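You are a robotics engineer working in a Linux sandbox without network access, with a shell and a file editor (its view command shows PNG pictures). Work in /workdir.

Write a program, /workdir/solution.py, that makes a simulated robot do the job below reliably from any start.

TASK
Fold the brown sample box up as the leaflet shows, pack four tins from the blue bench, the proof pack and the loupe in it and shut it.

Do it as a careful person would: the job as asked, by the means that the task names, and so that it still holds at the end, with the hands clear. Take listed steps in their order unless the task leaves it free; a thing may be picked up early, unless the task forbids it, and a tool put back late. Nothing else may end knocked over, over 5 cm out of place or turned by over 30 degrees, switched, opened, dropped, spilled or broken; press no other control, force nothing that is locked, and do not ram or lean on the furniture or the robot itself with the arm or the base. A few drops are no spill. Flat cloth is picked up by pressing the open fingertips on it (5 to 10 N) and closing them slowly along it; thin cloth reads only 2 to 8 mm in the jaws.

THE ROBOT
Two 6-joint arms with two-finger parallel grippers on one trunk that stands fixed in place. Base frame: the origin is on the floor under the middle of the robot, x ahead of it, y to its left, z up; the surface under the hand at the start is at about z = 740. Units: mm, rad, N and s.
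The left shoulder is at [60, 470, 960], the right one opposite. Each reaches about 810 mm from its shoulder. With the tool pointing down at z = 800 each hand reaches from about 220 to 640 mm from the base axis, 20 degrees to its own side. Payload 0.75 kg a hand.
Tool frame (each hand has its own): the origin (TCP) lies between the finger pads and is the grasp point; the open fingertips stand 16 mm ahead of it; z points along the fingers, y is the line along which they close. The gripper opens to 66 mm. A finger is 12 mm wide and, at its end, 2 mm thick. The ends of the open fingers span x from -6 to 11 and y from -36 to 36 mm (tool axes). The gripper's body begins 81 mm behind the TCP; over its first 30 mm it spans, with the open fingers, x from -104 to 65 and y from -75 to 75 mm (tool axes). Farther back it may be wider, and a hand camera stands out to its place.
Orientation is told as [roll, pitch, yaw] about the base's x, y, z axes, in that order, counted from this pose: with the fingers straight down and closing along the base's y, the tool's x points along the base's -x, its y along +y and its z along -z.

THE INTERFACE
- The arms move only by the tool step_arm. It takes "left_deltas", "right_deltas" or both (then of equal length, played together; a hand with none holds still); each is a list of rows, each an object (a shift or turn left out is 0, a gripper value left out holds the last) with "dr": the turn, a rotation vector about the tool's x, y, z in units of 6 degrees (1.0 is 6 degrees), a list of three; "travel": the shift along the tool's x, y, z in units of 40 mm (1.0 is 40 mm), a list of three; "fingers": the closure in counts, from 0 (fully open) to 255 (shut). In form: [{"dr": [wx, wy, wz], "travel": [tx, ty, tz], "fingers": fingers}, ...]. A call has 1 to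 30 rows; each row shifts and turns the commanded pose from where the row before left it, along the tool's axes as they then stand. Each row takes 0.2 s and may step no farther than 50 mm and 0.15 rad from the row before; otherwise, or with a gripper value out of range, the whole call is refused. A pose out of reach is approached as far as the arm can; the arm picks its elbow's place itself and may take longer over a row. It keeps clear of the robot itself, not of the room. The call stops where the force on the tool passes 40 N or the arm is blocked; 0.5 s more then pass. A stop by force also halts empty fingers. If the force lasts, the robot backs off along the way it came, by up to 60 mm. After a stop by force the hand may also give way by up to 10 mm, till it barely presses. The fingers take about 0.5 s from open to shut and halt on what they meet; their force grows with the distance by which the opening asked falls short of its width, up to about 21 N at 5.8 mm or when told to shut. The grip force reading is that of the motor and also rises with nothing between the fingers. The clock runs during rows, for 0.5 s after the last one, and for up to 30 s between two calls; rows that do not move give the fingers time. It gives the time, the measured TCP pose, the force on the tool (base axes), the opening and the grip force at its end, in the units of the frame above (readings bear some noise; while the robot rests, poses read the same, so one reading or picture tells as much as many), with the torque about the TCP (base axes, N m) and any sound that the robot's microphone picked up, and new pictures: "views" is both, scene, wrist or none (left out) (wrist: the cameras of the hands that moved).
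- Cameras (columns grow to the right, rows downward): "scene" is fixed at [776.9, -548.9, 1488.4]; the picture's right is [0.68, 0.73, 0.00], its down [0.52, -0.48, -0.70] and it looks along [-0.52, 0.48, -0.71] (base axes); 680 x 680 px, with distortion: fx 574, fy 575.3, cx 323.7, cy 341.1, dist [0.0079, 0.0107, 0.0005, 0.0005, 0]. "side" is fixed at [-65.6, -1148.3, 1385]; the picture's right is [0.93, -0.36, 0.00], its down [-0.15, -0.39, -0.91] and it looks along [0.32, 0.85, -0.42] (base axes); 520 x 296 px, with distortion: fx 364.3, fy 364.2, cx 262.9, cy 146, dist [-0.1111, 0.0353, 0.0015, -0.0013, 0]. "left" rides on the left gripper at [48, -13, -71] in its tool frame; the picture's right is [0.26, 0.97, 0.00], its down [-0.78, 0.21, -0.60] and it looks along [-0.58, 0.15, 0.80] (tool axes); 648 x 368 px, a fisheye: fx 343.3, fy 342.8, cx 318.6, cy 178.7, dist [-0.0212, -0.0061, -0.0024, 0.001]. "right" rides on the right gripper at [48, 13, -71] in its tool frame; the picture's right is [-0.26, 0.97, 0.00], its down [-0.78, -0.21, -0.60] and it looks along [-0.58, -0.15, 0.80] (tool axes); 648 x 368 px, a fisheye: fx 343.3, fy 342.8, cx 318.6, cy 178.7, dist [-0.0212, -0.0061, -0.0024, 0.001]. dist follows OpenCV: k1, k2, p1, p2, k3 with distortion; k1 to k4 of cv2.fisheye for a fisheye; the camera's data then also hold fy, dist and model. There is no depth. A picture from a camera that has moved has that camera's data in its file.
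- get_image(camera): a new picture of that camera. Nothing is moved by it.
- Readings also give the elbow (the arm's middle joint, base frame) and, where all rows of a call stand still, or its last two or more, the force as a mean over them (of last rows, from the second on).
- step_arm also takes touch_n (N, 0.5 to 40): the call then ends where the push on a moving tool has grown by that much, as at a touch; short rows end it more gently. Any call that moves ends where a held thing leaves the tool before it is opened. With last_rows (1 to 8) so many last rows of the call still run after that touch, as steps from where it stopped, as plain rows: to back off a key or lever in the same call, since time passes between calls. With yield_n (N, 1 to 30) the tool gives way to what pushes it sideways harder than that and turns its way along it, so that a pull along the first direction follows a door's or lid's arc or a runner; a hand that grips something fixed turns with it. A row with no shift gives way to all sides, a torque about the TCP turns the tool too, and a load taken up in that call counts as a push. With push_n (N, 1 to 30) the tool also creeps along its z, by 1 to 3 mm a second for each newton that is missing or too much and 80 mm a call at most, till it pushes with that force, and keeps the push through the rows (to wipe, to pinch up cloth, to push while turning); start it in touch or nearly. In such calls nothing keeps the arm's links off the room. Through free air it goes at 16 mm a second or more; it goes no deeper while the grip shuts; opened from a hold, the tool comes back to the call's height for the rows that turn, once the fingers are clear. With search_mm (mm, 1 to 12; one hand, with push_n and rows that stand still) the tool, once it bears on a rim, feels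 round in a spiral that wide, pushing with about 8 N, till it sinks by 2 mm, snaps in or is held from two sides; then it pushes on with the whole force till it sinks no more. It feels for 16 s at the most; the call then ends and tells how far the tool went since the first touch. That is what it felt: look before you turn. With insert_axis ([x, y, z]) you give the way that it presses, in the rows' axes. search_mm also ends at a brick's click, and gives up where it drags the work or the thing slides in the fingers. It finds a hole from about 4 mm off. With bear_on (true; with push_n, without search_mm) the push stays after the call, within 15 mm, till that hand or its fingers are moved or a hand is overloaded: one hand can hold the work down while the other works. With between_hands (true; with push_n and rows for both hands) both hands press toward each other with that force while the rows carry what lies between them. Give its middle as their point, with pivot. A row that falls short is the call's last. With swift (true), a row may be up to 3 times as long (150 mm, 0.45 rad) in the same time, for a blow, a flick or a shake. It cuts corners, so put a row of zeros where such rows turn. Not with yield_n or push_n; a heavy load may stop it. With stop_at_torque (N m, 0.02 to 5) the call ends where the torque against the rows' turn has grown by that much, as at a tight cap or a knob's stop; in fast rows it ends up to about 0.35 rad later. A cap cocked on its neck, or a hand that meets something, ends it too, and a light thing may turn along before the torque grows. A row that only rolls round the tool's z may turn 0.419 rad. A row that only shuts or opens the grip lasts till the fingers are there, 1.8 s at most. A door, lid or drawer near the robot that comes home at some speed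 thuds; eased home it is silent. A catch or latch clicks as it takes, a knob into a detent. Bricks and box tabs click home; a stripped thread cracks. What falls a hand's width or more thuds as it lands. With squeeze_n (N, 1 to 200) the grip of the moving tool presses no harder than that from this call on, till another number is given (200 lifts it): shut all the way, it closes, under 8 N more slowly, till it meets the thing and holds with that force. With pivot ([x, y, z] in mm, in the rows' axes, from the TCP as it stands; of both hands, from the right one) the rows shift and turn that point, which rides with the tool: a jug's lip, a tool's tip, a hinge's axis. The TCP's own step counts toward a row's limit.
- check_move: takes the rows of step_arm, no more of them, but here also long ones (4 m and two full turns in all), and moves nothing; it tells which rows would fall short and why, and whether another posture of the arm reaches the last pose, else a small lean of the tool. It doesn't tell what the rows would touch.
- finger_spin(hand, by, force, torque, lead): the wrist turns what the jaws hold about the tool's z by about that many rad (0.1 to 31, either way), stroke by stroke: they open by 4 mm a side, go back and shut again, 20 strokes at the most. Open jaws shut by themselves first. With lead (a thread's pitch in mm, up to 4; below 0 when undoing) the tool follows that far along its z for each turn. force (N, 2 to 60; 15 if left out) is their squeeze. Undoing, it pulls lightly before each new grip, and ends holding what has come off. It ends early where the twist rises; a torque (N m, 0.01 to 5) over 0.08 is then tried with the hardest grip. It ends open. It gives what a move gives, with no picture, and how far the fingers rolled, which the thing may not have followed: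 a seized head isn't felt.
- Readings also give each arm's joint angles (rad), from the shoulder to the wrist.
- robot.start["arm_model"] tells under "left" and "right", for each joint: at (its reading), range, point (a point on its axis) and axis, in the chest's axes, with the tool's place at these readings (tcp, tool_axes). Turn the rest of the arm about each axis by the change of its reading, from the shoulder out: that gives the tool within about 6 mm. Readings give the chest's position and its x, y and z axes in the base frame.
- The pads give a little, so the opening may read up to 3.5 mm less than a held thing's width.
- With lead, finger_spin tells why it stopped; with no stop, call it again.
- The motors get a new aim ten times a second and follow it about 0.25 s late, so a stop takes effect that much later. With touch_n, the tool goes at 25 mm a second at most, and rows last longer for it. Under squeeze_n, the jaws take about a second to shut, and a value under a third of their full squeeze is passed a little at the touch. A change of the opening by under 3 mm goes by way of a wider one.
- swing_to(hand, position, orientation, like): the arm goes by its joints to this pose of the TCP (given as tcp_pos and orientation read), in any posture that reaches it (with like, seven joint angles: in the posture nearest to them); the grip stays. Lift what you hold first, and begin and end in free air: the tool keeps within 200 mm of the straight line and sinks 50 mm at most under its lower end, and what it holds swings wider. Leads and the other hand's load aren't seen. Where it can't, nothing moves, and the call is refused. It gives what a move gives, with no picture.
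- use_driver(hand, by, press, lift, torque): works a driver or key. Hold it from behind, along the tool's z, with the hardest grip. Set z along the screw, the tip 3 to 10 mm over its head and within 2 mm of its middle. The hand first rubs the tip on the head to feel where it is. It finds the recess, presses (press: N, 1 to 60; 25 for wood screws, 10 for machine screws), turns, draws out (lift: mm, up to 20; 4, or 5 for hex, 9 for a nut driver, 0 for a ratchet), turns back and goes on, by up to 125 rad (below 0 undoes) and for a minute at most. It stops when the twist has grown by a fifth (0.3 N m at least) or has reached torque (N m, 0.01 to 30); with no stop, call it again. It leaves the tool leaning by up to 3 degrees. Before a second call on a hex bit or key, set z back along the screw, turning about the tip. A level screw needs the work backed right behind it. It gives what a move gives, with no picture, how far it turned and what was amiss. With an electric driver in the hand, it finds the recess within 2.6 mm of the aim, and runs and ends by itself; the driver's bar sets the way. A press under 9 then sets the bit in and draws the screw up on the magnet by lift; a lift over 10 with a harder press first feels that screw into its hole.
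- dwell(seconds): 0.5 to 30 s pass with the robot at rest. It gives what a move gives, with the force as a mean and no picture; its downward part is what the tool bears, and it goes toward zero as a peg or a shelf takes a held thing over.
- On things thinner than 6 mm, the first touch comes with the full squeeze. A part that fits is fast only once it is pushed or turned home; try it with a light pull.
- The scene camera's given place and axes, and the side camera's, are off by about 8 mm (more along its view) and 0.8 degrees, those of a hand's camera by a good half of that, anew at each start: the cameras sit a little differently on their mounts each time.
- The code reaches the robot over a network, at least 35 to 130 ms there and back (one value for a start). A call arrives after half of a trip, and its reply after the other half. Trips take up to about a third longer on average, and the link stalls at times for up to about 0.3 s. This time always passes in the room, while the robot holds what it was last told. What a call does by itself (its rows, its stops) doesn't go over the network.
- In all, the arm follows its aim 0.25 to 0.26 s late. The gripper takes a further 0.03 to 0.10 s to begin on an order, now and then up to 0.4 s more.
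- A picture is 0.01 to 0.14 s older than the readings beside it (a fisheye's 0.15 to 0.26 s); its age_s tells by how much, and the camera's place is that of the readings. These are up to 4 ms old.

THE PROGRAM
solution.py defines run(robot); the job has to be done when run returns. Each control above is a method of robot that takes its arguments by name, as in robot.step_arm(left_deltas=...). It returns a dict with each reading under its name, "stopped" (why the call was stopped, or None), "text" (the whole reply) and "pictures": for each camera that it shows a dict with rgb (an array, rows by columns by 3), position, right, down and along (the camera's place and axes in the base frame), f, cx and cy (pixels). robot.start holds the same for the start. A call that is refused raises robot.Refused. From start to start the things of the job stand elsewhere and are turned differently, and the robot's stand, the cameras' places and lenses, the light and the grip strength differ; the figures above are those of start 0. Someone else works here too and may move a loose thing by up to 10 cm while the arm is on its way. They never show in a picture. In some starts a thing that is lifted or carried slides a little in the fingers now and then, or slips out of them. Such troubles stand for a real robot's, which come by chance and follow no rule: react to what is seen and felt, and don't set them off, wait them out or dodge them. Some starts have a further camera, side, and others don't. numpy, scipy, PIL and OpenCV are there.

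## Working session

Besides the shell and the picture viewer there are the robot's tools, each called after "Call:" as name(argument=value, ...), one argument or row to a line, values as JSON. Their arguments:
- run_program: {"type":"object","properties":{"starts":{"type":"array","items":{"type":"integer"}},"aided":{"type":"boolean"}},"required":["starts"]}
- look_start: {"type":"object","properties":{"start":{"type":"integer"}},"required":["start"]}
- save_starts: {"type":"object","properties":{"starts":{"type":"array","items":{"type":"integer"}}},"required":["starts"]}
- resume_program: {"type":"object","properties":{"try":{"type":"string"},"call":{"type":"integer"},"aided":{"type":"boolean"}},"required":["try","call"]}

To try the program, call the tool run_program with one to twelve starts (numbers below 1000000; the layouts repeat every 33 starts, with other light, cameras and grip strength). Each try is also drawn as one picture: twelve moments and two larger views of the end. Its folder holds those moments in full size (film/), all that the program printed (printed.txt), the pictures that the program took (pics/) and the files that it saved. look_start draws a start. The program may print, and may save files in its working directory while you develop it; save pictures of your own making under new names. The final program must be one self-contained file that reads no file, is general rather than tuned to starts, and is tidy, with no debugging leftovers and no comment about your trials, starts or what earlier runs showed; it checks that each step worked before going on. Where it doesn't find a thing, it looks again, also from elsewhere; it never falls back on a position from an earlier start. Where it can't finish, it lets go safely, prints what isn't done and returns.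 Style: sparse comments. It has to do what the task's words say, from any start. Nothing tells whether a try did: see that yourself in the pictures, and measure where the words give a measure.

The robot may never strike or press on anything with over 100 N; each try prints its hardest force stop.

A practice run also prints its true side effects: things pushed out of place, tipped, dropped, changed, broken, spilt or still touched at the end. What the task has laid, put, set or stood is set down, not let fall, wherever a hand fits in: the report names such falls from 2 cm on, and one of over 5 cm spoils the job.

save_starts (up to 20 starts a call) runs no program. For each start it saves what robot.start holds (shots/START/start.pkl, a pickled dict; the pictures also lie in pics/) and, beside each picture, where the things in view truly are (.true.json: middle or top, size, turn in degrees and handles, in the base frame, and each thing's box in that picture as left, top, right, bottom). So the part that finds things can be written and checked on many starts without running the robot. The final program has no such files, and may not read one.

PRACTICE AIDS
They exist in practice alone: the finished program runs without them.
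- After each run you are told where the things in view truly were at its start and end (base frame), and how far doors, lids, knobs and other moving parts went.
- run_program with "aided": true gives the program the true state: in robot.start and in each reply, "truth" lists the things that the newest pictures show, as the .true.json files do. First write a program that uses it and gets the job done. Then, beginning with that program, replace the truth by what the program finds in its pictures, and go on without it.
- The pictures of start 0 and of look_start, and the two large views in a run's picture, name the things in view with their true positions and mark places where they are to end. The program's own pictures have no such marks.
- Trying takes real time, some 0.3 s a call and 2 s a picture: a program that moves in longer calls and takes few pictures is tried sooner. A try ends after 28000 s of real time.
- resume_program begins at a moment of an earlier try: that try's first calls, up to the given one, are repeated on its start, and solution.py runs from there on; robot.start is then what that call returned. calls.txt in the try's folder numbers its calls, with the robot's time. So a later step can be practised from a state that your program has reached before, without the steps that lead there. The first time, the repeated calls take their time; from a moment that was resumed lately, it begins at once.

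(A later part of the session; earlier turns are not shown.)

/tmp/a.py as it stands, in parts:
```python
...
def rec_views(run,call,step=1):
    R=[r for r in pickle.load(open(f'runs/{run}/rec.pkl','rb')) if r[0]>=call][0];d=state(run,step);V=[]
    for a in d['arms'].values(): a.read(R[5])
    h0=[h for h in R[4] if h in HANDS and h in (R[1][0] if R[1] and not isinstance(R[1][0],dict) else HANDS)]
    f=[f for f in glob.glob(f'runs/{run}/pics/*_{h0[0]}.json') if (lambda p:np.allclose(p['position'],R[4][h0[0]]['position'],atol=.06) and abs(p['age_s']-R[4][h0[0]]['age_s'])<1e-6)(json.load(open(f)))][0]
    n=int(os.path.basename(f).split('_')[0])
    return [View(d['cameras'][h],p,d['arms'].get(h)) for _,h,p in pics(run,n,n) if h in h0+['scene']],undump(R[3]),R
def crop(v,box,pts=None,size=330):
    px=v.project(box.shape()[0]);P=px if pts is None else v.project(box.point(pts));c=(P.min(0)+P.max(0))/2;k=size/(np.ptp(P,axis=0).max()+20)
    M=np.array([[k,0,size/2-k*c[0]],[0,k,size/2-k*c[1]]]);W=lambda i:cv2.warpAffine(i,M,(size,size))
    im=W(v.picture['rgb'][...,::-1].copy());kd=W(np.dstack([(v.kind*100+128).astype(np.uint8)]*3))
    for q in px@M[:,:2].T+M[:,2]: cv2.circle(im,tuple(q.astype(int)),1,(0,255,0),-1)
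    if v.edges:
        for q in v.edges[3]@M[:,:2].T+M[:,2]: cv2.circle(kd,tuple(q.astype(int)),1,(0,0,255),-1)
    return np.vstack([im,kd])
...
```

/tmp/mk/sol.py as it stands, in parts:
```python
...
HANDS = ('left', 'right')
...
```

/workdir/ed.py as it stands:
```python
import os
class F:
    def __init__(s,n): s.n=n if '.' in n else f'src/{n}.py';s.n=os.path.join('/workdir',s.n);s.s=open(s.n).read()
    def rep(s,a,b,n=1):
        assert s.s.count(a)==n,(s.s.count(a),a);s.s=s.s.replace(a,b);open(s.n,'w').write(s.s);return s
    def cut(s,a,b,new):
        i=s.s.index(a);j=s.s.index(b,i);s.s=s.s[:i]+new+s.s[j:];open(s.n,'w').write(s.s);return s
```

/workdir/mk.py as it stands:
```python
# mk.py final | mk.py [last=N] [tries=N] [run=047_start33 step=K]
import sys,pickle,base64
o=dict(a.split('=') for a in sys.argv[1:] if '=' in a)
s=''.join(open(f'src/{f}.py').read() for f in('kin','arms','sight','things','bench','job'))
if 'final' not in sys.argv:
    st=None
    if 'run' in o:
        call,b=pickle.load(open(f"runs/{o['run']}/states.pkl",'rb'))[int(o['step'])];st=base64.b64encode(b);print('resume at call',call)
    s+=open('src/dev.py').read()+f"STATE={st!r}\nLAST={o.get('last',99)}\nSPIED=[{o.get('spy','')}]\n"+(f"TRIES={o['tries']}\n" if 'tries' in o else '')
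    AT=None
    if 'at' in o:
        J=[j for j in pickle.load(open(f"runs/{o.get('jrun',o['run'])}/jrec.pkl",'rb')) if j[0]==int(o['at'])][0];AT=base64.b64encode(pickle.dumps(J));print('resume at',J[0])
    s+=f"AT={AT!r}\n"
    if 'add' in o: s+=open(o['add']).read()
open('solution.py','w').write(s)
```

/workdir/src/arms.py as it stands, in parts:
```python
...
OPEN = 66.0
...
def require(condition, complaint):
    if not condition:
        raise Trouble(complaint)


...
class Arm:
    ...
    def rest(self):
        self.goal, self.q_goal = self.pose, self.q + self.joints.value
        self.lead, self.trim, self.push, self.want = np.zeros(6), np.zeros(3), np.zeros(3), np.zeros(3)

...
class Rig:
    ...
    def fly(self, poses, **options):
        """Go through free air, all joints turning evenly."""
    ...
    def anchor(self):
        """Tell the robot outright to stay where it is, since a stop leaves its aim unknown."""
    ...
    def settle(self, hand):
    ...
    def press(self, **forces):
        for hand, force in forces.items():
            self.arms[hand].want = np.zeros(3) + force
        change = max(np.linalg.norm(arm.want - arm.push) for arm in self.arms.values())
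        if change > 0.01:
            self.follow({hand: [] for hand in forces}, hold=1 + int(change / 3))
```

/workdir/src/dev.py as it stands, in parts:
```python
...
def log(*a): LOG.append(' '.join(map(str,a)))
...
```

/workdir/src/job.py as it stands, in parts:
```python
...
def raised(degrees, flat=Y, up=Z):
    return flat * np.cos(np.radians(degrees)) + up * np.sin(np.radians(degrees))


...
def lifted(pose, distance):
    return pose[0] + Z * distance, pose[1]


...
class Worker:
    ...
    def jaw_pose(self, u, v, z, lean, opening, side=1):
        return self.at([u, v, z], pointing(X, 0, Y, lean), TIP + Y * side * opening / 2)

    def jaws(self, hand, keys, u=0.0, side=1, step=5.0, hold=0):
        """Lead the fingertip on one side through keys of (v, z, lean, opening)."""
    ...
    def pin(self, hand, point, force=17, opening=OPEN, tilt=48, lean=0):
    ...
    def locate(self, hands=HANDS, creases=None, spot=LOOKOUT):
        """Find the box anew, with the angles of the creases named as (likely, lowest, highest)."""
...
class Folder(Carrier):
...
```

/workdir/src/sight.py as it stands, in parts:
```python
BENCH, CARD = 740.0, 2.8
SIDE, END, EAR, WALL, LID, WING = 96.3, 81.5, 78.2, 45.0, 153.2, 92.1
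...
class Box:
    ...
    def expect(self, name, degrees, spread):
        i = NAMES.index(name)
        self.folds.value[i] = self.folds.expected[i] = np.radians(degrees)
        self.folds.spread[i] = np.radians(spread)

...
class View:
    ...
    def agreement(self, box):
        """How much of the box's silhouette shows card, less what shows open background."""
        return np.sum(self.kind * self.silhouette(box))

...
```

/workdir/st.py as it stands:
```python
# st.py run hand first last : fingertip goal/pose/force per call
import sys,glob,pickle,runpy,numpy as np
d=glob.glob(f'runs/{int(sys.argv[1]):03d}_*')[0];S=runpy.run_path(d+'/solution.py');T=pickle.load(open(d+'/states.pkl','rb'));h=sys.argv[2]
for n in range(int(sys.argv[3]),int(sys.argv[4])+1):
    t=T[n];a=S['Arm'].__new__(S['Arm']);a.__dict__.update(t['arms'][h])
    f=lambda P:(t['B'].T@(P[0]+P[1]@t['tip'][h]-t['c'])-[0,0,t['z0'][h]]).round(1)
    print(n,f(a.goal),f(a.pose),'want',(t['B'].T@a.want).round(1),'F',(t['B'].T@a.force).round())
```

```bash
cd /workdir && python3 - <<'E'
from ed import F
F('kin').rep('import copy\n','import contextlib\nimport copy\n')
f=F('job')
f.rep('''hold=2, squeeze_n=200)
            if arm.goal[0][2] < BENCH + 200:''','''hold=2, squeeze_n=200)
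            self.rig.press(**{hand: 0})
            if arm.goal[0][2] < BENCH + 200:''')
f.rep('''            self.rig.anchor(hand)
''','''        self.rig.anchor()
''')
f.cut('    def roll_inner_wall(self):','        for push in (5, 7, 10):','''    def turn_inner_wall(self, first, fold):
        """One finger turns the inner wall over, which draws the front wall up; gives that finger's way down."""
        def behind(front, off=0):
            _, v, z = [0, -END - off, CARD / 2] + 45.4 * raised(front, -Y) + 37 * raised(front + fold + 14 - off, -Y)
            return v, z, -15, OPEN

        self.rig.fly({'right': lifted(self.jaw_pose(0, *behind(first, 14)), 45)}, opening=OPEN)
        self.jaws('right', [behind(first, 14)], step=12)
        self.jaws('right', [*map(behind, np.linspace(first, max(first, 122 - fold), 5)), (-57, 60, -15, OPEN)])
        self.arms['right'].want = -3 * Z
        self.jaws('right', [(-54, 53, -15, OPEN)], step=3)
        return [(-56, 48, -15, OPEN), (-60, 45, -15, OPEN), (-52, 43, -12, 48), (-46, 38, -9, 43), (-47, 26, -4, 38),
                (-53, 16, 0, 31)]

    def prop_front_wall(self, first):
        """An inner wall that has sprung back is too limp for that, so the other finger raises the front wall."""
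        def below(front, off=0):
            _, v, z = [0, -END - off, 0] + 45.4 * raised(front, -Y) + 9 * raised(-60)
            return v, max(z, 4), -30, OPEN

        self.rig.fly({'right': lifted(self.jaw_pose(0, *below(first, 14), -1), 70)}, opening=OPEN)
        self.jaws('right', [below(first, 14)], side=-1, step=12)
        self.rig.settle('right')
        self.arms['right'].want = 4 * Y
        self.jaws('right', [*map(below, np.linspace(first, 78, 5)), (-87, 38, -45, OPEN), (-87, 38, -45, 32)], side=-1,
                  hold=2)
        self.arms['right'].want = 2 * Y - 3 * Z
        self.jaws('right', [(-86, 35, -15, 32)], side=-1, step=3)
        return [(-55, 26, -4, 32)]

    def roll_inner_wall(self):
        """Bring the inner wall down with one finger and pinch it against the front wall."""
        arm, first, fold = self.arms['right'], self.box['front'], self.box['top'] + self.box['inner']
        self.pin('left', (0, 68, CARD), opening=40)
        self.rig.clicks = 0
        keys = self.turn_inner_wall(first, fold) if fold < 70 else self.prop_front_wall(first)
''')
f.rep('''            self.jaws('right', keys, step=3, hold=2)
            arm.want, self.arms['left'].want, keys = -2 * Z, -10 * Z, keys[-1:]
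''','''            self.jaws('right', keys + [(-55, 9, 0, 27)], step=3, hold=2)
            arm.want, self.arms['left'].want, keys = -2 * Z, -10 * Z, []
''')
E
cat > exp/r4.py <<'E'
orig=Folder.lock_front
def lock_front(self,once=[1]):
    if once: once.pop();self.holds={};[a.rest() for a in self.arms.values()];self.locate(HANDS,{n:(self.box[n],0,96) for n in('front','top','inner')})
    orig(self)
Folder.lock_front=lock_front
E
cat > sl.sh <<'E'
# short log: sl.sh RUNGLOB [grep -v regex]
grep -vE "${2:-^$}" runs/$1*/log.txt | grep -E "\(|STEP|TROUBLE|TRU" | sed -E 's/[fn]be=[0-9]* //g; s/>jaws:7//; s/ [0-9]+s / /; s/\| box [0-9]+ -?[0-9]+ [0-9]+ y-?[0-9]+ t[0-9]+/|/; s/stopped in //; s/\(the readings.*//' | cut -c1-170
E
python3 mk.py run=070_start107 step=9 at=334 last=10 tries=2 spy=9 add=exp/r4.py
```

```text
resume at call 310
resume at 334
```

Call:
resume_program(
  try="070_start107",
  call=334,
  aided=true,
)

```text
start 107: the program ran to its end; ended at 810 s after 42 calls; force stops 0; side effects: ink box is still touched; picture: runs/072_start107/film.png
truly, at the start (base frame, mm): brown sample box middle [436.0, 38.0, 741.0], turned -1.0 degrees; tin middle [524.0, -239.0, 749.0], turned -79.0 degrees; brown sample box inside top [436.0, 40.0, 743.0], turned -1.0 degrees; tin middle [450.0, -228.0, 749.0], turned -77.0 degrees; tin middle [379.0, 418.0, 749.0], turned -120.0 degrees; tin middle [461.0, 431.0, 749.0], turned -23.0 degrees; proof pack middle [374.0, -276.0, 749.0], turned 5.0 degrees; loupe middle [685.0, 339.0, 749.0], turned 85.0 degrees; brown sample box lid flap middle [441.0, 336.0, 741.0], turned to 0.0 degrees (shut 90.0, open 0.0); brown sample box lid middle [439.0, 241.0, 741.0], turned to 0.0 degrees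 (shut 90.0, open 0.0); brown sample box left lid wing middle [330.0, 246.0, 741.0], turned to 0.0 degrees (shut 90.0, open 0.0); brown sample box right lid wing middle [548.0, 242.0, 741.0], turned to 0.0 degrees (shut 90.0, open 0.0); brown sample box back wall middle [437.0, 142.0, 741.0], turned to -0.0 degrees (shut 90.0, open 0.0); brown sample box left back ear middle [319.0, 144.0, 741.0], turned to 0.0 degrees (shut 90.0, open 0.0); brown sample box left front ear middle [315.0, -67.0, 741.0], turned to -0.0 degrees (shut 90.0, open 0.0); brown sample box right back ear middle [556.0, 139.0, 741.0], turned to 0.0 degrees (shut 90.0, open 0.0)
truly, at the end (base frame, mm): brown sample box middle [365.0, 7.0, 741.0], turned 0.0 degrees; tin middle [524.0, -239.0, 749.0], turned -79.0 degrees; brown sample box inside top [365.0, 8.0, 743.0], turned 0.0 degrees; tin middle [450.0, -228.0, 749.0], turned -77.0 degrees; tin middle [379.0, 418.0, 749.0], turned -120.0 degrees; tin middle [461.0, 431.0, 749.0], turned -23.0 degrees; proof pack middle [374.0, -276.0, 749.0], turned 5.0 degrees; loupe middle [685.0, 339.0, 749.0], turned 85.0 degrees; brown sample box back wall middle [366.0, 111.0, 742.0], turned to 0.2 degrees (shut 90.0, open 0.0); brown sample box right back ear middle [437.0, 85.0, 764.0], turned to 88.8 degrees (shut 90.0, open 0.0); brown sample box left back ear middle [295.0, 87.0, 764.0], turned to 85.6 degrees (shut 90.0, open 0.0); brown sample box right side middle [462.0, 6.0, 764.0], turned to 89.1 degrees (shut 90.0, open 0.0); brown sample box left side middle [269.0, 7.0, 764.0], turned to 89.1 degrees (shut 90.0, open 0.0); brown sample box lid middle [367.0, 210.0, 742.0], turned to -0.3 degrees (shut 90.0, open 0.0); brown sample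 box inner wall middle [365.0, -68.0, 764.0], turned to 89.4 degrees (shut 90.0, open 0.0); brown sample box wall top middle [365.0, -72.0, 787.0], turned to 89.7 degrees (shut 90.0, open 0.0)
truly, parts that move: brown sample box lid flap turns from 90 (shut) to 0 (open) degrees: 0 at the start, 0 to 0 on the way, 0 at the end; brown sample box lid turns from 90 (shut) to 0 (open) degrees: 0 at the start, -0.3 to 0 on the way, -0.3 at the end; brown sample box left lid wing turns from 90 (shut) to 0 (open) degrees: 0 at the start, 0 to 0.9 on the way, 0.9 at the end; brown sample box right lid wing turns from 90 (shut) to 0 (open) degrees: 0 at the start, 0 to 1 on the way, 1 at the end; brown sample box back wall turns from 90 (shut) to 0 (open) degrees: -0 at the start, -0 to 1.1 on the way, 0.2 at the end; brown sample box left back ear turns from 90 (shut) to 0 (open) degrees: 0 at the start, 0 to 85.6 on the way, 85.6 at the end; brown sample box left front ear turns from 90 (shut) to 0 (open) degrees: -0 at the start, -0 to 93.9 on the way, 89.6 at the end; brown sample box right back ear turns from 90 (shut) to 0 (open) degrees: 0 at the start, 0 to 88.9 on the way, 88.8 at the end
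END OK 810 s
```

```bash
cd /workdir && sh sl.sh 072 "pin:|grab|retreat|let_go|haul" | head -40
```

```text
STEP 9 roll the inner wall over call 334
335 locate:2>look:2 L(-2,281,219) e(-0.1,-1.0,0.8) F(3,-1,4) w66.0 R(-2,-298,219) e(-0.3,0.2,-0.8) F(1,0,3) w65.5 | front=44 inner=44 top=44
  LOC (357.9,3.7,-1.0) ffe=67 front=44 fs=81 nfe=62 ns=86 top=85 mis 0.011 [140, 169, 120]
  TRU box 362 8 741 y0 t0 front=44 inner=44 top=44
343 locate:2>look:2 R(-8,-294,219) e(0.1,-0.7,2.8) F(11,6,1) w66.0 | front=43 inner=44 top=44
  LOC (362.7,6.3,-0.5) ffe=65 front=42 fs=81 nfe=63 ns=85 top=85 mis 0.011 [160, 172, 115]
  TRU box 367 10 741 y0 t0 front=43 inner=44 top=44
349 roll_inner_wall:5>prop_front_wall:6 R(-0,-96,109) e(0.1,-1.2,-1.1) F(-8,-8,2) w66.0 | ffe=78 front=43 inner=44 ns=85 top=44
350 prop_front_wall:7 R(-0,-96,39) e(-0.9,-0.1,-2.9) F(-0,-0,4) w66.0 | ffe=78 front=43 inner=44 nfe=81 top=44
352 prop_front_wall:10 R(-0,-76,49) e(-4.2,5.2,2.8) F(2,-1,4) w32.4 | ffe=95 front=90 inner=41 nfe=94 top=43
353 prop_front_wall:13 R(-0,-71,39) e(-3.2,2.0,-1.9) F(-8,-10,6) w32.4 | ffe=90 front=86 inner=55 nfe=90 top=60
354 roll_inner_wall:8 R(-0,-68,9) e(-3.8,-0.0,-4.4) F(-8,-9,3) w28.9 | ffe=89 front=88 inner=73 nfe=89 top=81
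355 roll_inner_wall:10 L(0,64,7) e(3.9,-1.3,-0.8) F(-3,2,16) w40.0 R(-0,-77,9) e(-2.9,1.4,-2.1) F(9,11,-6) w9.4 | ffe=90 front=90 inner=110 nfe=90 top=70
356 lock_front:-313>roll_inner_wall:11 R(-0,-77,9) e(-3.3,0.2,-2.4) F(2,6,-8) w8.4 | ffe=90 front=90 inner=107 nfe=90 top=74
357 lock_front:-313>roll_inner_wall:15 R(-0,-77,9) e(-0.2,-2.5,-1.4) F(2,4,-5) w16.8 | ffe=90 front=90 inner=104 nfe=90 top=75
358 lock_front:-313>roll_inner_wall:16 R(-0,-77,9) e(-0.2,-2.4,-1.1) F(2,3,-6) w16.6 | ffe=90 front=90 inner=104 nfe=90 top=75
359 lock_front:-310>drag_tabs:5 R(-0,-78,20) e(0.7,-1.1,-0.3) F(0,1,4) w16.4 | ffe=90 front=90 inner=103 nfe=90 top=76
360 lock_front:-310>drag_tabs:6 R(-0,-78,20) e(0.4,-0.6,-0.6) F(-2,-2,4) w8.5 | ffe=90 front=90 inner=104 nfe=90 top=76
362 lock_front:-310>drag_tabs:9 R(-0,-78,20) e(-5.8,-2.0,-17.2) F(1,5,12) w8.8 HEARD click, click | ffe=90 front=90 inner=100 nfe=90 top=81
363 lock_front:-310>drag_tabs:10 R(-0,-78,20) e(-6.9,-3.5,-16.7) F(3,6,-7) w8.8 | ffe=90 front=90 inner=100 nfe=90 top=81
364 lock_front:-310>drag_tabs:11 R(-0,-78,20) e(-4.4,-5.0,-16.3) F(5,6,-7) w15.0 | ffe=90 front=90 inner=99 nfe=90 top=80
365 lock_front:-310>drag_tabs:12 R(-0,-78,20) e(-3.0,-5.6,-15.6) F(5,7,-7) w38.0 | ffe=90 front=89 inner=99 nfe=90 top=80
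366 lock_front:-310>drag_tabs:13 R(-0,-78,85) e(2.7,-0.6,-0.7) F(1,-0,-7) w38.0 | ffe=90 front=89 inner=99 nfe=90 top=80
367 lock_front:-307>seat_tabs:3 R(-0,-77,74) e(-0.4,0.6,-2.0) F(1,1,3) w0.0 | ffe=90 front=89 inner=99 nfe=90 top=80
368 lock_front:-307>seat_tabs:4 R(-0,-77,56) e(0.6,1.7,-2.2) F(-1,-0,4) w0.0 | ffe=90 front=89 inner=99 nfe=90 top=80
370 lock_front:-307>seat_tabs:6 R(-0,-77,49) e(-0.6,-0.0,1.9) F(2,3,4) w0.0 | ffe=90 front=89 inner=99 nfe=90 top=80
371 lock_front:-307>seat_tabs:8 R(-0,-77,49) e(-1.2,-0.9,-1.3) F(3,4,11) w0.0 | ffe=90 front=89 inner=99 nfe=90 top=80
372 lock_front:-307>seat_tabs:8 R(-0,-77,49) e(-1.3,-0.9,-1.4) F(-2,-3,16) w0.0 | ffe=90 front=89 inner=98 nfe=90 top=81
373 lock_front:-307>seat_tabs:8 R(-0,-77,49) e(-1.5,-0.2,-2.5) F(-4,-4,23) w0.0 | ffe=90 front=89 inner=90 nfe=90 top=90
374 lock_front:-307>seat_tabs:10 R(-0,-77,49) e(-2.1,-2.0,-2.0) F(-3,-4,3) w0.0 | ffe=90 front=89 inner=89 nfe=90 top=90
375 lock_front:-307>seat_tabs:11 R(-0,-77,94) e(-0.8,-0.7,1.6) F(1,1,-8) w0.0 | ffe=90 front=89 inner=89 nfe=90 top=90
376 locate:2>look:2 R(0,-296,219) e(1.4,1.9,-1.2) F(10,5,-1) w65.9 | fs=89 inner=89 ns=89 top=90
  LOC (363.6,1.6,-0.7) ffe=90 front=97 fs=90 inner=90 nfe=90 ns=90 top=90 mis 0.025 [159, 102]
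  TRU box 365 7 741 y0 t0 fs=89 inner=89 ns=89 top=90
```

```bash
cd /workdir; python3 - <<'E'
from ed import F
F('job').rep('''            if arm.opening < 11:
                break
        require(2 * CARD''','''            if not 11 <= arm.opening < 28:
                break
        require(2 * CARD''')
E
sh sl.sh 066_start107 "pin:|retreat|let_go" | awk '/^STEP 6/,/^STEP 7/' | grep -v "locate:2" | cut -c1-130 | head -24; sh sl.sh 066_start107 "pin:|retreat|let_go" | awk '/^STEP 2/,/^STEP 6/' | grep -E "LOC|TRU"
```

```text
STEP 6 fold the near front ear in call 165
175 fold_ear:17 R(-92,-120,77) e(-1.8,-1.6,-1.6) F(1,1,-6) w66.0
176 fold_ear:18 R(-92,-120,27) e(-2.3,-1.1,-0.7) F(0,3,5) w66.0
177 fold_ear:19>clamp:1 R(-92,-120,27) e(-1.8,-1.1,-2.2) F(0,2,6) w2.2
178 fold_ear:20 R(-57,-64,27) e(0.8,-1.7,-0.8) F(-5,-7,1) w2.2
179 fold_ear:23 R(-59,-98,27) e(-0.3,-0.8,-0.6) F(7,12,-6) w2.2
180 fold_ear:24 R(-59,-98,27) e(-0.4,-1.2,-0.5) F(6,10,-6) w25.1
181 fold_ear:25 R(-59,-98,77) e(-0.2,-2.4,-2.3) F(0,0,-7) w25.1
  LOC (362.1,7.7,-0.3) fs=84 ns=88 mis 0.017 [107, 116]
  TRU box 364 12 741 y0 t0 fs=84 ns=87
  TROUBLE it does not stay in
  LOC (361.6,7.5,-0.4) fs=85 ns=86 mis 0.011 [199, 157, 136]
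  TRU box 365 12 741 y0 t0 
198 fold_ear:17 R(-86,-119,77) e(1.2,-1.1,-2.4) F(-5,-8,2) w65.8
199 fold_ear:18 R(-86,-119,27) e(2.8,-0.8,-1.3) F(1,2,4) w65.8
200 fold_ear:19>clamp:1 R(-86,-119,27) e(1.3,-3.2,-3.9) F(1,1,4) w2.2
201 fold_ear:20 R(-57,-64,27) e(3.6,0.3,-0.1) F(-4,-8,1) w2.3
202 fold_ear:23 R(-59,-98,27) e(2.5,-0.5,-0.6) F(8,11,-5) w2.3
203 fold_ear:24 R(-59,-98,27) e(2.8,-0.1,0.5) F(8,11,-6) w25.3
204 fold_ear:25 R(-59,-98,77) e(2.0,-2.5,-0.9) F(0,0,-8) w25.3
  LOC (361.5,6.9,-0.5) fs=84 ns=88 mis 0.019 [114, 115]
  TRU box 364 12 741 y0 t0 fs=84 ns=84
  TROUBLE it does not stay in
  LOC (361.2,6.9,-0.5) fs=84 ns=84 mis 0.011 [162, 157, 134]
  LOC (421.3,2.8,0.2) ns=20 mis 0.003 [175, 159, 224]
  TRU box 425 8 741 y1 t0 
  LOC (422.3,2.3,0.4) nbe=-4 nfe=-13 ns=87 mis 0.006 [168, 218]
  TRU box 426 8 741 y1 t0 nbe=-14 ns=88
  LOC (367.4,4.4,-0.1) nbe=-12 nfe=-16 ns=86 mis 0.008 [164, 147, 173]
  TRU box 371 10 742 y0 t0 nbe=-14 nfe=-14
  LOC (364.2,6.7,0.2) fs=24 nbe=-12 nfe=-16 ns=86 mis 0.009 [185, 136, 168]
  TRU box 367 12 742 y1 t0 nbe=-14
  LOC (363.1,6.3,-0.6) fs=84 nbe=-4 nfe=-16 ns=88 mis 0.015 [105, 115]
  TRU box 366 11 741 y0 t0 fs=84 nbe=-14 ns=88
  LOC (363.1,7.9,-0.8) fs=84 nfe=-16 ns=87 mis 0.005 [160, 191]
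  TRU box 366 12 741 y0 t0 fs=84 nfe=-14 ns=88
  LOC (363.1,8.2,-0.7) fs=84 nfe=-16 ns=87 mis 0.006 [176, 191]
  TRU box 366 13 741 y0 t0 fs=84 nfe=-14 ns=88
```

```bash
cd /workdir && cat exp/s2.py; cat exp/t2.py; sed -n '/^def match/,/^def has_moved/p' src/sight.py
```

```text
exec(open('exp/st.py').read())
def first_views(run):
    P=[]
    for n,h,p in pics(run,1,40):
        P.append((h,p))
        if len(P)>20 and sum(h=='scene' for h,_ in P)>=2 and sum(h!='scene' for h,_ in P)>=24: break
    cams={h:Camera(Unknown([.02,.008,.008,.025,.03,.03])) for h in HANDS}|{'scene':Camera()}
    return [View(cams[h],p,fake_arm(h,p) if h in HANDS else None) for h,p in P],cams
def show(v,box):
    im=v.picture['rgb'][...,::-1].copy();k=np.dstack([(v.kind*100+128).astype(np.uint8)]*3)
    for q in v.project(box.shape()[0]): cv2.circle(im,tuple(q.astype(int)),1,(0,255,0))
    for q in v.edges[3]: cv2.circle(k,tuple(q.astype(int)),1,(0,0,255))
    return [cv2.resize(i,(648,368)) for i in (im,k)]
def rec_views(run,call,step=1):
    R=[r for r in pickle.load(open(f'runs/{run}/rec.pkl','rb')) if r[0]>=call][0];d=state(run,step);V=[]
    for a in d['arms'].values(): a.read(R[5])
    h0=[h for h in R[4] if h in HANDS and h in (R[1][0] if R[1] and not isinstance(R[1][0],dict) else HANDS)]
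    f=[f for f in glob.glob(f'runs/{run}/pics/*_{h0[0]}.json') if (lambda p:np.allclose(p['position'],R[4][h0[0]]['position'],atol=.06) and abs(p['age_s']-R[4][h0[0]]['age_s'])<1e-6)(json.load(open(f)))][0]
    n=int(os.path.basename(f).split('_')[0])
    return [View(d['cameras'][h],p,d['arms'].get(h)) for _,h,p in pics(run,n,n) if h in h0+['scene']],undump(R[3]),R
def crop(v,box,pts=None,size=330):
    px=v.project(box.shape()[0]);P=px if pts is None else v.project(box.point(pts));c=(P.min(0)+P.max(0))/2;k=size/(np.ptp(P,axis=0).max()+20)
    M=np.array([[k,0,size/2-k*c[0]],[0,k,size/2-k*c[1]]]);W=lambda i:cv2.warpAffine(i,M,(size,size))
    im=W(v.picture['rgb'][...,::-1].copy());kd=W(np.dstack([(v.kind*100+128).astype(np.uint8)]*3))
    for q in px@M[:,:2].T+M[:,2]: cv2.circle(im,tuple(q.astype(int)),1,(0,255,0),-1)
    if v.edges:
        for q in v.edges[3]@M[:,:2].T+M[:,2]: cv2.circle(kd,tuple(q.astype(int)),1,(0,0,255),-1)
    return np.vstack([im,kd])
NEAR=999
exec(open('exp/st.py').read())
def first_views(run):
    P=[]
    for n,h,p in pics(run,1,40):
        P.append((h,p))
        if len(P)>20 and sum(h=='scene' for h,_ in P)>=2 and sum(h!='scene' for h,_ in P)>=24: break
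    cams={h:Camera(Unknown([.02,.008,.008,.025,.03,.03])) for h in HANDS}|{'scene':Camera()}
    return [View(cams[h],p,fake_arm(h,p) if h in HANDS else None) for h,p in P],cams
def show(v,box):
    im=v.picture['rgb'][...,::-1].copy();k=np.dstack([(v.kind*100+128).astype(np.uint8)]*3)
    for q in v.project(box.shape()[0]): cv2.circle(im,tuple(q.astype(int)),1,(0,255,0))
    for q in v.edges[3]: cv2.circle(k,tuple(q.astype(int)),1,(0,0,255))
    return [cv2.resize(i,(648,368)) for i in (im,k)]
def rec_views(run,call,step=1):
    R=[r for r in pickle.load(open(f'runs/{run}/rec.pkl','rb')) if r[0]>=call][0];d=state(run,step);V=[]
    for a in d['arms'].values(): a.read(R[5])
    h0=[h for h in R[4] if h in HANDS and h in (R[1][0] if R[1] and not isinstance(R[1][0],dict) else HANDS)]
    f=[f for f in glob.glob(f'runs/{run}/pics/*_{h0[0]}.json') if (lambda p:np.allclose(p['position'],R[4][h0[0]]['position'],atol=.06) and abs(p['age_s']-R[4][h0[0]]['age_s'])<1e-6)(json.load(open(f)))][0]
    n=int(os.path.basename(f).split('_')[0])
    return [View(d['cameras'][h],p,d['arms'].get(h)) for _,h,p in pics(run,n,n) if h in h0+['scene']],undump(R[3]),R
def crop(v,box,pts=None,size=330):
    px=v.project(box.shape()[0]);P=px if pts is None else v.project(box.point(pts));c=(P.min(0)+P.max(0))/2;k=size/(np.ptp(P,axis=0).max()+20)
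    M=np.array([[k,0,size/2-k*c[0]],[0,k,size/2-k*c[1]]]);W=lambda i:cv2.warpAffine(i,M,(size,size))
    im=W(v.picture['rgb'][...,::-1].copy());kd=W(np.dstack([(v.kind*100+128).astype(np.uint8)]*3))
    for q in px@M[:,:2].T+M[:,2]: cv2.circle(im,tuple(q.astype(int)),1,(0,255,0),-1)
    if v.edges:
        for q in v.edges[3]@M[:,:2].T+M[:,2]: cv2.circle(kd,tuple(q.astype(int)),1,(0,0,255),-1)
    return np.vstack([im,kd])
NEAR=999
import time
TN={'back wall':'back','lid':'lid','lid flap':'flap','inner wall':'inner','front wall':'front','wall top':'top','left lid wing':'near wing','right lid wing':'far wing','left side':'near side','right side':'far side','left back ear':'near back ear','right back ear':'far back ear','left front ear':'near front ear','right front ear':'far front ear'}
def redo(run,call):
    V,box,R=rec_views(run,call)
    w=Worker.__new__(Worker);old=copy.deepcopy(box);w.box=box;w.look=lambda *a,**k:V
    t=time.time();w.locate(*R[1],**R[2]);t=time.time()-t
    T={TN.get(t['name'][17:]):t.get('now') for t in R[5].get('truth') or []}
    return old,box,T,t,misfit(box,V),R
for run in sys.argv[1:]:
    for R in pickle.load(open(f'runs/{run}/rec.pkl','rb')):
        cr=R[1][1] if len(R[1])>1 else None
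        if not cr or len(cr)<2: continue
        try: old,box,T,t,m,_=redo(run,R[0])
        except Exception as e: print(run,R[0],repr(e)[:80]);continue
        if max(abs(old[n]-box[n]) for n in cr)>6 or max(abs(T.get(n,box[n])-box[n]) for n in cr)>12:
            print(run,R[0],' '.join('%s old %.0f new %.0f true %.0f;'%(n,old[n],box[n],T.get(n,np.nan)) for n in cr),'%.1fs mis %.3f'%(t,m))
def match(box, views, reaches, earlier=None):
    """Fit the box to new views; with a list of earlier ones, calibrate the cameras and arms on them all."""
    for reach in reaches:
        for view in views:
            view.find_edges(box, reach if view.hand else max(3, reach / 2))
        adjust(views + (earlier or []), earlier is not None)


def align(view, seen, box):
    """Shift a view so that the blank, as seen in it, falls on the box."""
    centre, turn = box.frame[0], Z * (box.place.value[2] - seen[2])
    view.slack.value = np.r_[centre + rot(turn) @ (view.eye - np.r_[seen[:2], BENCH]) - view.eye, turn]
    view.place()


def search(box, views, turns, within=1000.0, cell=5.0):
    """Lay the box where its shadow best covers the card that the views show; gives the share covered."""
    plane, half = grid(-200, 1050, -750, 750, cell, BENCH + CARD), int(400 / cell)
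    seen = [sample(view.kind, view.project(plane)) for view in views]
    best = -1, box.place.value.copy()
    allowed = np.linalg.norm(plane[half:-half, half:-half, :2] - best[1][:2], axis=-1) < within
    for yaw in best[1][2] + np.radians(turns):
        box.place.value[2], scores, total = yaw, 0, 1
        points = box.shape()[0]
        for view, kind in zip(views, seen):
            shadow = view.eye + (points - view.eye) * (BENCH + CARD - view.eye[2]) / (points[:, 2:] - view.eye[2])
            corners = np.round(((shadow[:, :2] - box.place.value[:2]) / cell + half) * 8).astype(np.int32)
            mask = np.zeros((2 * half + 1,) * 2, np.float32)
            for i in range(len(NAMES)):
                cv2.fillPoly(mask, [corners[RIM_PANEL == i]], 1, shift=3)
            scores, total = scores + cv2.matchTemplate(kind, mask, cv2.TM_CCORR), total + mask.sum()
        _, score, _, (col, row) = cv2.minMaxLoc(np.where(allowed, scores / total, -1))
        if score > best[0]:
            best = score, np.r_[plane[row + half, col + half, :2], yaw]
    box.lay(best[1])
    return best[0]


def seek(box, views, creases):
    """Take the angles of the creases that suit the views best, or the likely ones where they cannot tell."""
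    def suit(angles):
        for name, angle in zip(creases, angles):
            box.expect(name, angle, 6)
        return sum(view.agreement(box) for view in views) - 1.5 * sum(abs(a - b[0]) for a, b in zip(angles, choices))

    def refined(best):
        for i, angles in enumerate(choices):
            best = max([(*best[:i], angle, *best[i + 1:]) for angle in angles], key=suit)
        return best

    choices = [np.r_[likely, np.arange(low, high + 1, 8)] for likely, low, high in creases.values()]
    coarse = list(itertools.product(*[angles[::2] for angles in choices]))
    suit(max(refined(coarse[0]), refined(max(coarse, key=suit)), key=suit))


def misfit(box, views):
    against, in_favour = sum(view.discord(box) for view in views)
    return (against + 50) / (against + in_favour + 50)


def blank_in(view, about):
    box = Box(about.place.value)
    return search(box, [view], np.arange(-12, 13, 2), 70), box


def has_moved(before, after, about):
```

```bash
cd /workdir && sed -n '/^class View/,/^def adjust/p' src/sight.py; cat exp/s2.py - > /tmp/a.py <<'E'
V,box,R=rec_views('066_start107',182)
pts=np.array([[-130,-150,0],[-30,-150,50],[-130,-50,50],[-30,-50,0]])
for a in range(-16,97,8):
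    box.expect('near front ear',a,6);print(a,[int(v.agreement(box)) for v in V],end='; ')
box.expect('near front ear',60,6)
cv2.imwrite('view/a.png',np.hstack([crop(v,box,pts) for v in V]+[crop(V[0],box)]))
E
python3 - < /tmp/a.py
```

```text
class View:
    """A picture, and where its camera truly stood."""

    def __init__(self, camera, picture, arm=None):
        self.camera, self.picture = camera, picture
        self.rgb = cv2.GaussianBlur(np.asarray(picture['rgb'], np.uint8), (0, 0), 0.7)
        self.given = (np.array(picture['position'], float),
                      Rot.from_matrix(np.c_[picture['right'], picture['down'], picture['along']]).as_matrix())
        self.hand = arm and (arm.name, arm.q + FLEX * gravity(arm.name, arm.q), arm.seen, chain(arm.name, arm.q)[0])
        self.slack = Unknown([0.5] * 3 + [0.002] * 3 if arm else [0.2] * 3 + [0.0004] * 3)
        self.opening = arm and arm.opening
        self.edges = self.tips = None
        self.place()
        self.colours()

    def place(self):
        p, R = self.given
        if self.hand:
            name, q, seen, modelled = self.hand
            tcp, axes, points, joints = chain(name, q + self.camera.joints.value)
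            turn = axes @ seen[1].T
            self.tool = tcp + seen[0] - modelled, axes
            p, R = self.tool[0] + turn @ (p - seen[0]), turn @ R
            self.by_joints = np.r_[np.cross(joints, p - points).T, joints.T]
        self.by_mount = np.kron(np.eye(2), R)
        shift = self.by_mount @ self.camera.mount.value + self.slack.value
        self.eye, self.axes = p + shift[:3], rot(shift[3:]) @ R

    def project(self, points):
        x, y, z = np.moveaxis((points - self.eye) @ self.axes, -1, 0)
        lens = self.picture
        k = lens.get('dist', np.zeros(5))
        if lens.get('model') == 'fisheye':
            r = np.hypot(x, y) + 1e-9
            t = np.arctan2(r, z)
            scale = t * np.polyval([k[3], k[2], k[1], k[0], 1], np.minimum(t * t, 1.7)) / r
            a, b = x * scale, y * scale
        else:
            x, y = np.clip(np.array([x, y]) / np.maximum(z, 1), -3, 3)
            r2 = np.minimum(x * x + y * y, 1.2)
            scale = np.polyval([k[4], k[1], k[0], 1], r2)
            a = x * scale + 2 * k[2] * x * y + k[3] * (r2 + 2 * x * x)
            b = y * scale + 2 * k[3] * x * y + k[2] * (r2 + 2 * y * y)
        return np.stack([lens['f'] * a + lens['cx'], lens.get('fy', lens['f']) * b + lens['cy']], -1)

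    def tones(self):
        log = np.log(np.float32(self.rgb) + 4)
        return np.dstack([log[..., 0] - log[..., 2], log @ np.float32([-0.5, 1, -0.5]), self.rgb.max(-1)])

    def card_tones(self, box=None):
        if box:
            tones = self.tones()[cv2.erode(self.silhouette(box), np.ones((7, 7))) * self.unhidden() > 0]
        else:
            tones = sample(self.tones() * self.unhidden()[..., None], self.project(grid(300, 560, -200, 300, 4, BENCH)))
        return tones[(tones[..., 0] > 0.16) & (tones[..., 0] < 0.9) & (tones[..., 2] > 80)]

    def colours(self):
        """Balance white on the card, and tell card (+1) from open background (-1) and from dark parts or glare (0)."""
        warm, green, bright = np.moveaxis(self.tones(), -1, 0)
        card = self.camera.card
        warm, green = warm - card[0], green - card[1]
        cast, tint = card[0] - 0.4, card[1] - 0.03
        self.gains = np.float32(np.exp([-cast / 2, -tint, cast / 2]))
        is_card = (warm > -0.17 - 0.12 * (bright > 250)) & (warm < 0.3) & (np.abs(green) < 0.09) & (bright > 35)
        is_open = (warm < -0.3) & (self.rgb[..., 0] < 243) & ((bright > 0.6 * card[2]) | (warm < -0.53) & (bright > 50))
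        self.kind = np.int8((np.float32(is_card) - is_open) * self.unhidden())

    def unhidden(self):
        clear = np.pad(np.ones(np.subtract(self.rgb.shape[:2], 6), np.float32), 3)
        for s in (-1, 1) if self.hand else ():
            finger = self.project(self.tool[0] + ((FINGER_HULL + Y * self.opening / 2) * [1, s, 1]) @ self.tool[1].T)
            cv2.fillConvexPoly(clear, cv2.convexHull(finger.astype(np.int32)), 0)
        return clear

    def silhouette(self, box):
        points, _, faces, _ = box.shape()
        mask = np.zeros(self.kind.shape, np.uint8)
        for side in (-1, 0, 1):
            pixels = np.round(self.project(points + faces * side * CARD / 2) * 8).astype(np.int32)
            for i in range(len(NAMES)):
                cv2.fillPoly(mask, [pixels[RIM_PANEL == i]], 1, shift=3)
        return mask

    def find_edges(self, box, reach):
        """Seek the card's edge across the outline that the box should show, so many pixels either way."""
        points, outs, faces, _ = box.shape()
        pixels = self.project(points)
        along = unit(self.project(points + np.cross(faces, outs)) - pixels)
        across = along[:, ::-1] * [1, -1]
        across *= np.sign(np.sum(across * (self.project(points + outs) - pixels), 1))[:, None]
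        side = np.sign(np.sum(across * (self.project(points + faces) - pixels), 1)) * CARD / 2
        side[points[:, 2] + faces[:, 2] * side < BENCH + 0.5] = 0
        pixels = self.project(points + faces * side[:, None])
        beyond = pixels[:, None] + across[:, None] * np.array([2.5, 4.5])[:, None]
        index = np.flatnonzero(outs.any(1) & (sample(self.silhouette(box), beyond).max(1) == 0))
        steps = np.arange(-reach - 3, reach + 3.1, 0.5)
        lines = pixels[index, None] + across[index, None] * steps[:, None]
        kind, warm = sample(self.kind, lines), sample(self.rgb @ (self.gains * np.int8([1, 0, -1])), lines)
        drop = warm[:, 5:-7] - warm[:, 7:-5]
        score = drop * (kind[:, :-12] > 0.7) * (kind[:, 12:] < -0.7) / (1 + (steps[6:-6] / reach) ** 2)
        best, rows = np.clip(score.argmax(1), 1, drop.shape[1] - 2), np.arange(len(index))
        before, peak, after = (drop[rows, best + d] for d in (-1, 0, 1))
        found = steps[6:-6][best] + 0.25 * np.clip((after - before) / np.maximum(2 * peak - before - after, 1e-3), -1, 1)
        good = score[rows, best] > 4
        index = index[good]
        self.edges = box, index, side[index, None], pixels[index] + across[index] * found[good, None], across[index], reach

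    def term(self, calibrate):
        box, index, side, hits, across, reach = self.edges
        points, _, faces, creases = box.shape()
        points = points[index] + faces[index] * side
        pixels = self.project(points)
        self.misses = np.sum((hits - pixels) * across, 1)
        weight = 0.4 / np.sqrt(1 + (self.misses / max(0.6, reach / 6)) ** 2) / max(1, reach / 6)
        slope = np.stack([np.sum((self.project(points + 0.1 * e) - pixels) * across, 1) for e in (X, Y, Z)], 1)
        slope *= 10 * weight[:, None]
        by_eye = -np.c_[slope, np.cross(points - self.eye, slope)]
        swing = np.cross(creases[:, 1], points[:, None] - creases[:, 0])
        slopes = {self.slack: by_eye, box.place: np.c_[slope[:, :2], np.cross(points - box.frame[0], slope)[:, 2]],
                  box.folds: np.sum(swing * slope[:, None], 2) * CARRIED_BY[RIM_PANEL[index]]}
        if calibrate:
            slopes[self.camera.mount] = by_eye @ self.by_mount
            if self.hand:
                slopes[self.camera.joints] = by_eye @ self.by_joints
        return self.misses * weight, slopes

    def find_fingers(self, others):
        """The open fingers are what stays dark in all pictures of this camera."""
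        usual = np.percentile([view.rgb.max(-1) for view in others], 70, 0)
        row, col = np.indices(usual.shape)
        self.tips = []
        for s in (-1, 1):
            tip, inner = self.project(self.tool[0] + (FINGER_SEEN * [1, s, 1]) @ self.tool[1].T)
            near = np.hypot(col - tip[0], row - tip[1]) < 30
            dark = np.argwhere(near & (usual <= np.percentile(usual[near], [3, 70]).mean()))[:, ::-1]
            self.tips.append(dark[np.argsort(dark @ (tip - inner))[-5:]].mean(0))

    def tip_term(self):
        points = self.tool[0] + (FINGER_SEEN[0] * [[1, -1, 1], [1, 1, 1]]) @ self.tool[1].T
        pixels = self.project(points)
        misses = (self.tips - pixels).ravel()
        weight = 0.8 / np.sqrt(1 + (misses / 4) ** 4)
        slope = np.stack([self.project(points + 0.1 * e) - pixels for e in (X, Y, Z)], -1) * 10
        by_eye = -np.dstack([slope, np.cross(points[:, None] - self.eye, slope)]).reshape(4, 6)
        return misses * weight, {self.camera.mount: by_eye @ self.by_mount * weight[:, None]}

    def agreement(self, box):
        """How much of the box's silhouette shows card, less what shows open background."""
        return np.sum(self.kind * self.silhouette(box))

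    def discord(self, box):
        """Pixels in and just round the box's silhouette that speak against it, and for it."""
        inside = self.silhouette(box)
        around = cv2.dilate(inside, np.ones((13, 13))) - cv2.dilate(inside, np.ones((5, 5)))
        within = cv2.erode(inside, np.ones((5, 5))) - cv2.erode(inside, np.ones((13, 13)))
        votes = np.r_[self.kind[within > 0], -self.kind[around > 0]]
        return np.array([np.sum(votes < 0), np.sum(votes > 0)])


def grid(x0, x1, y0, y1, cell, z):
    x, y = np.meshgrid(np.arange(x0, x1, cell), np.arange(y0, y1, cell))
    return np.dstack([x, y, np.full(x.shape, z)])


def sample(image, pixels):
    if not pixels.size:
        return np.zeros(pixels.shape[:2], np.float32)
    return cv2.remap(np.float32(image), np.float32(pixels), None, cv2.INTER_LINEAR)


def adjust(views, calibrate=False):
-16 [30631, 8128]; -8 [30638, 8132]; 0 [30681, 8173]; 8 [30674, 8133]; 16 [30643, 8128]; 24 [30631, 8128]; 32 [30631, 8128]; 40 [30631, 8128]; 48 [30631, 8128]; 56 [30631, 8128]; 64 [30631, 8128]; 72 [30631, 8128]; 80 [30631, 8128]; 88 [30631, 8128]; 96 [30631, 8128]; Traceback (most recent call last):
  File "<stdin>", line 35, in <module>
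  File "<stdin>", line 24, in crop
OverflowError: Python integer 128 out of bounds for int8
```

View /workdir/view/a.png

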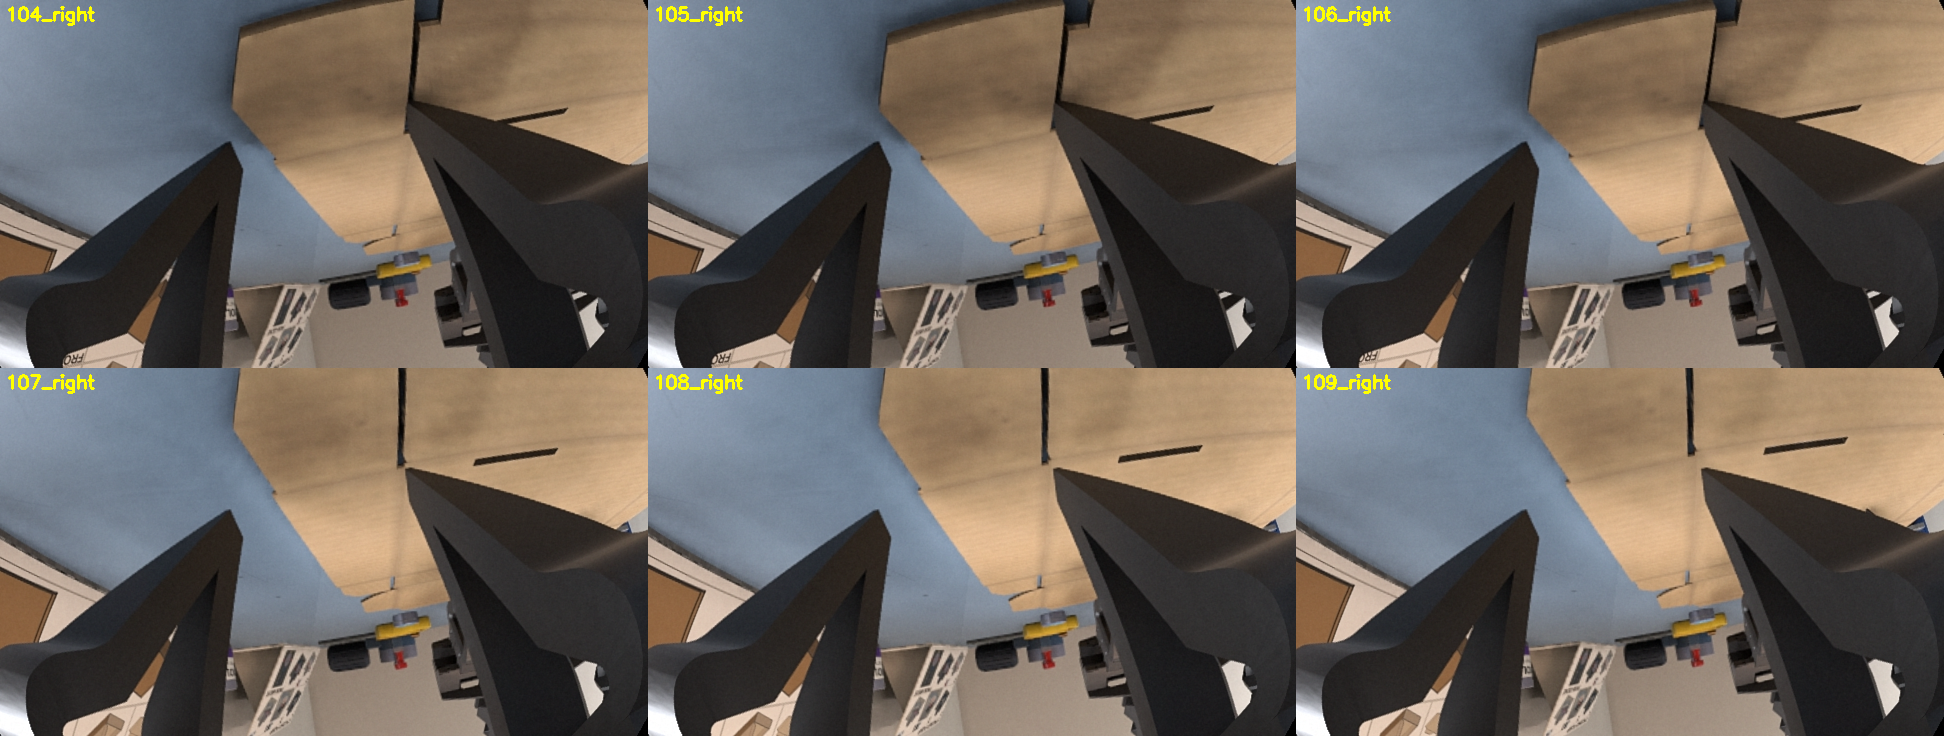

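```bash
cd /workdir && sed -i 's/v.kind\*100+128/v.kind*100.+128/g' exp/s2.py && cat exp/s2.py - > /tmp/a.py <<'E'
V,box,R=rec_views('066_start107',182)
pts=np.array([[-130,-150,0],[-30,-150,50],[-130,-50,50],[-30,-50,0]])
box.expect('near front ear',0,6)
cv2.imwrite('view/a.png',np.hstack([crop(v,box,pts) for v in V]+[crop(V[0],box)]))
E
python3 - < /tmp/a.py
```

```text
(no output)
```

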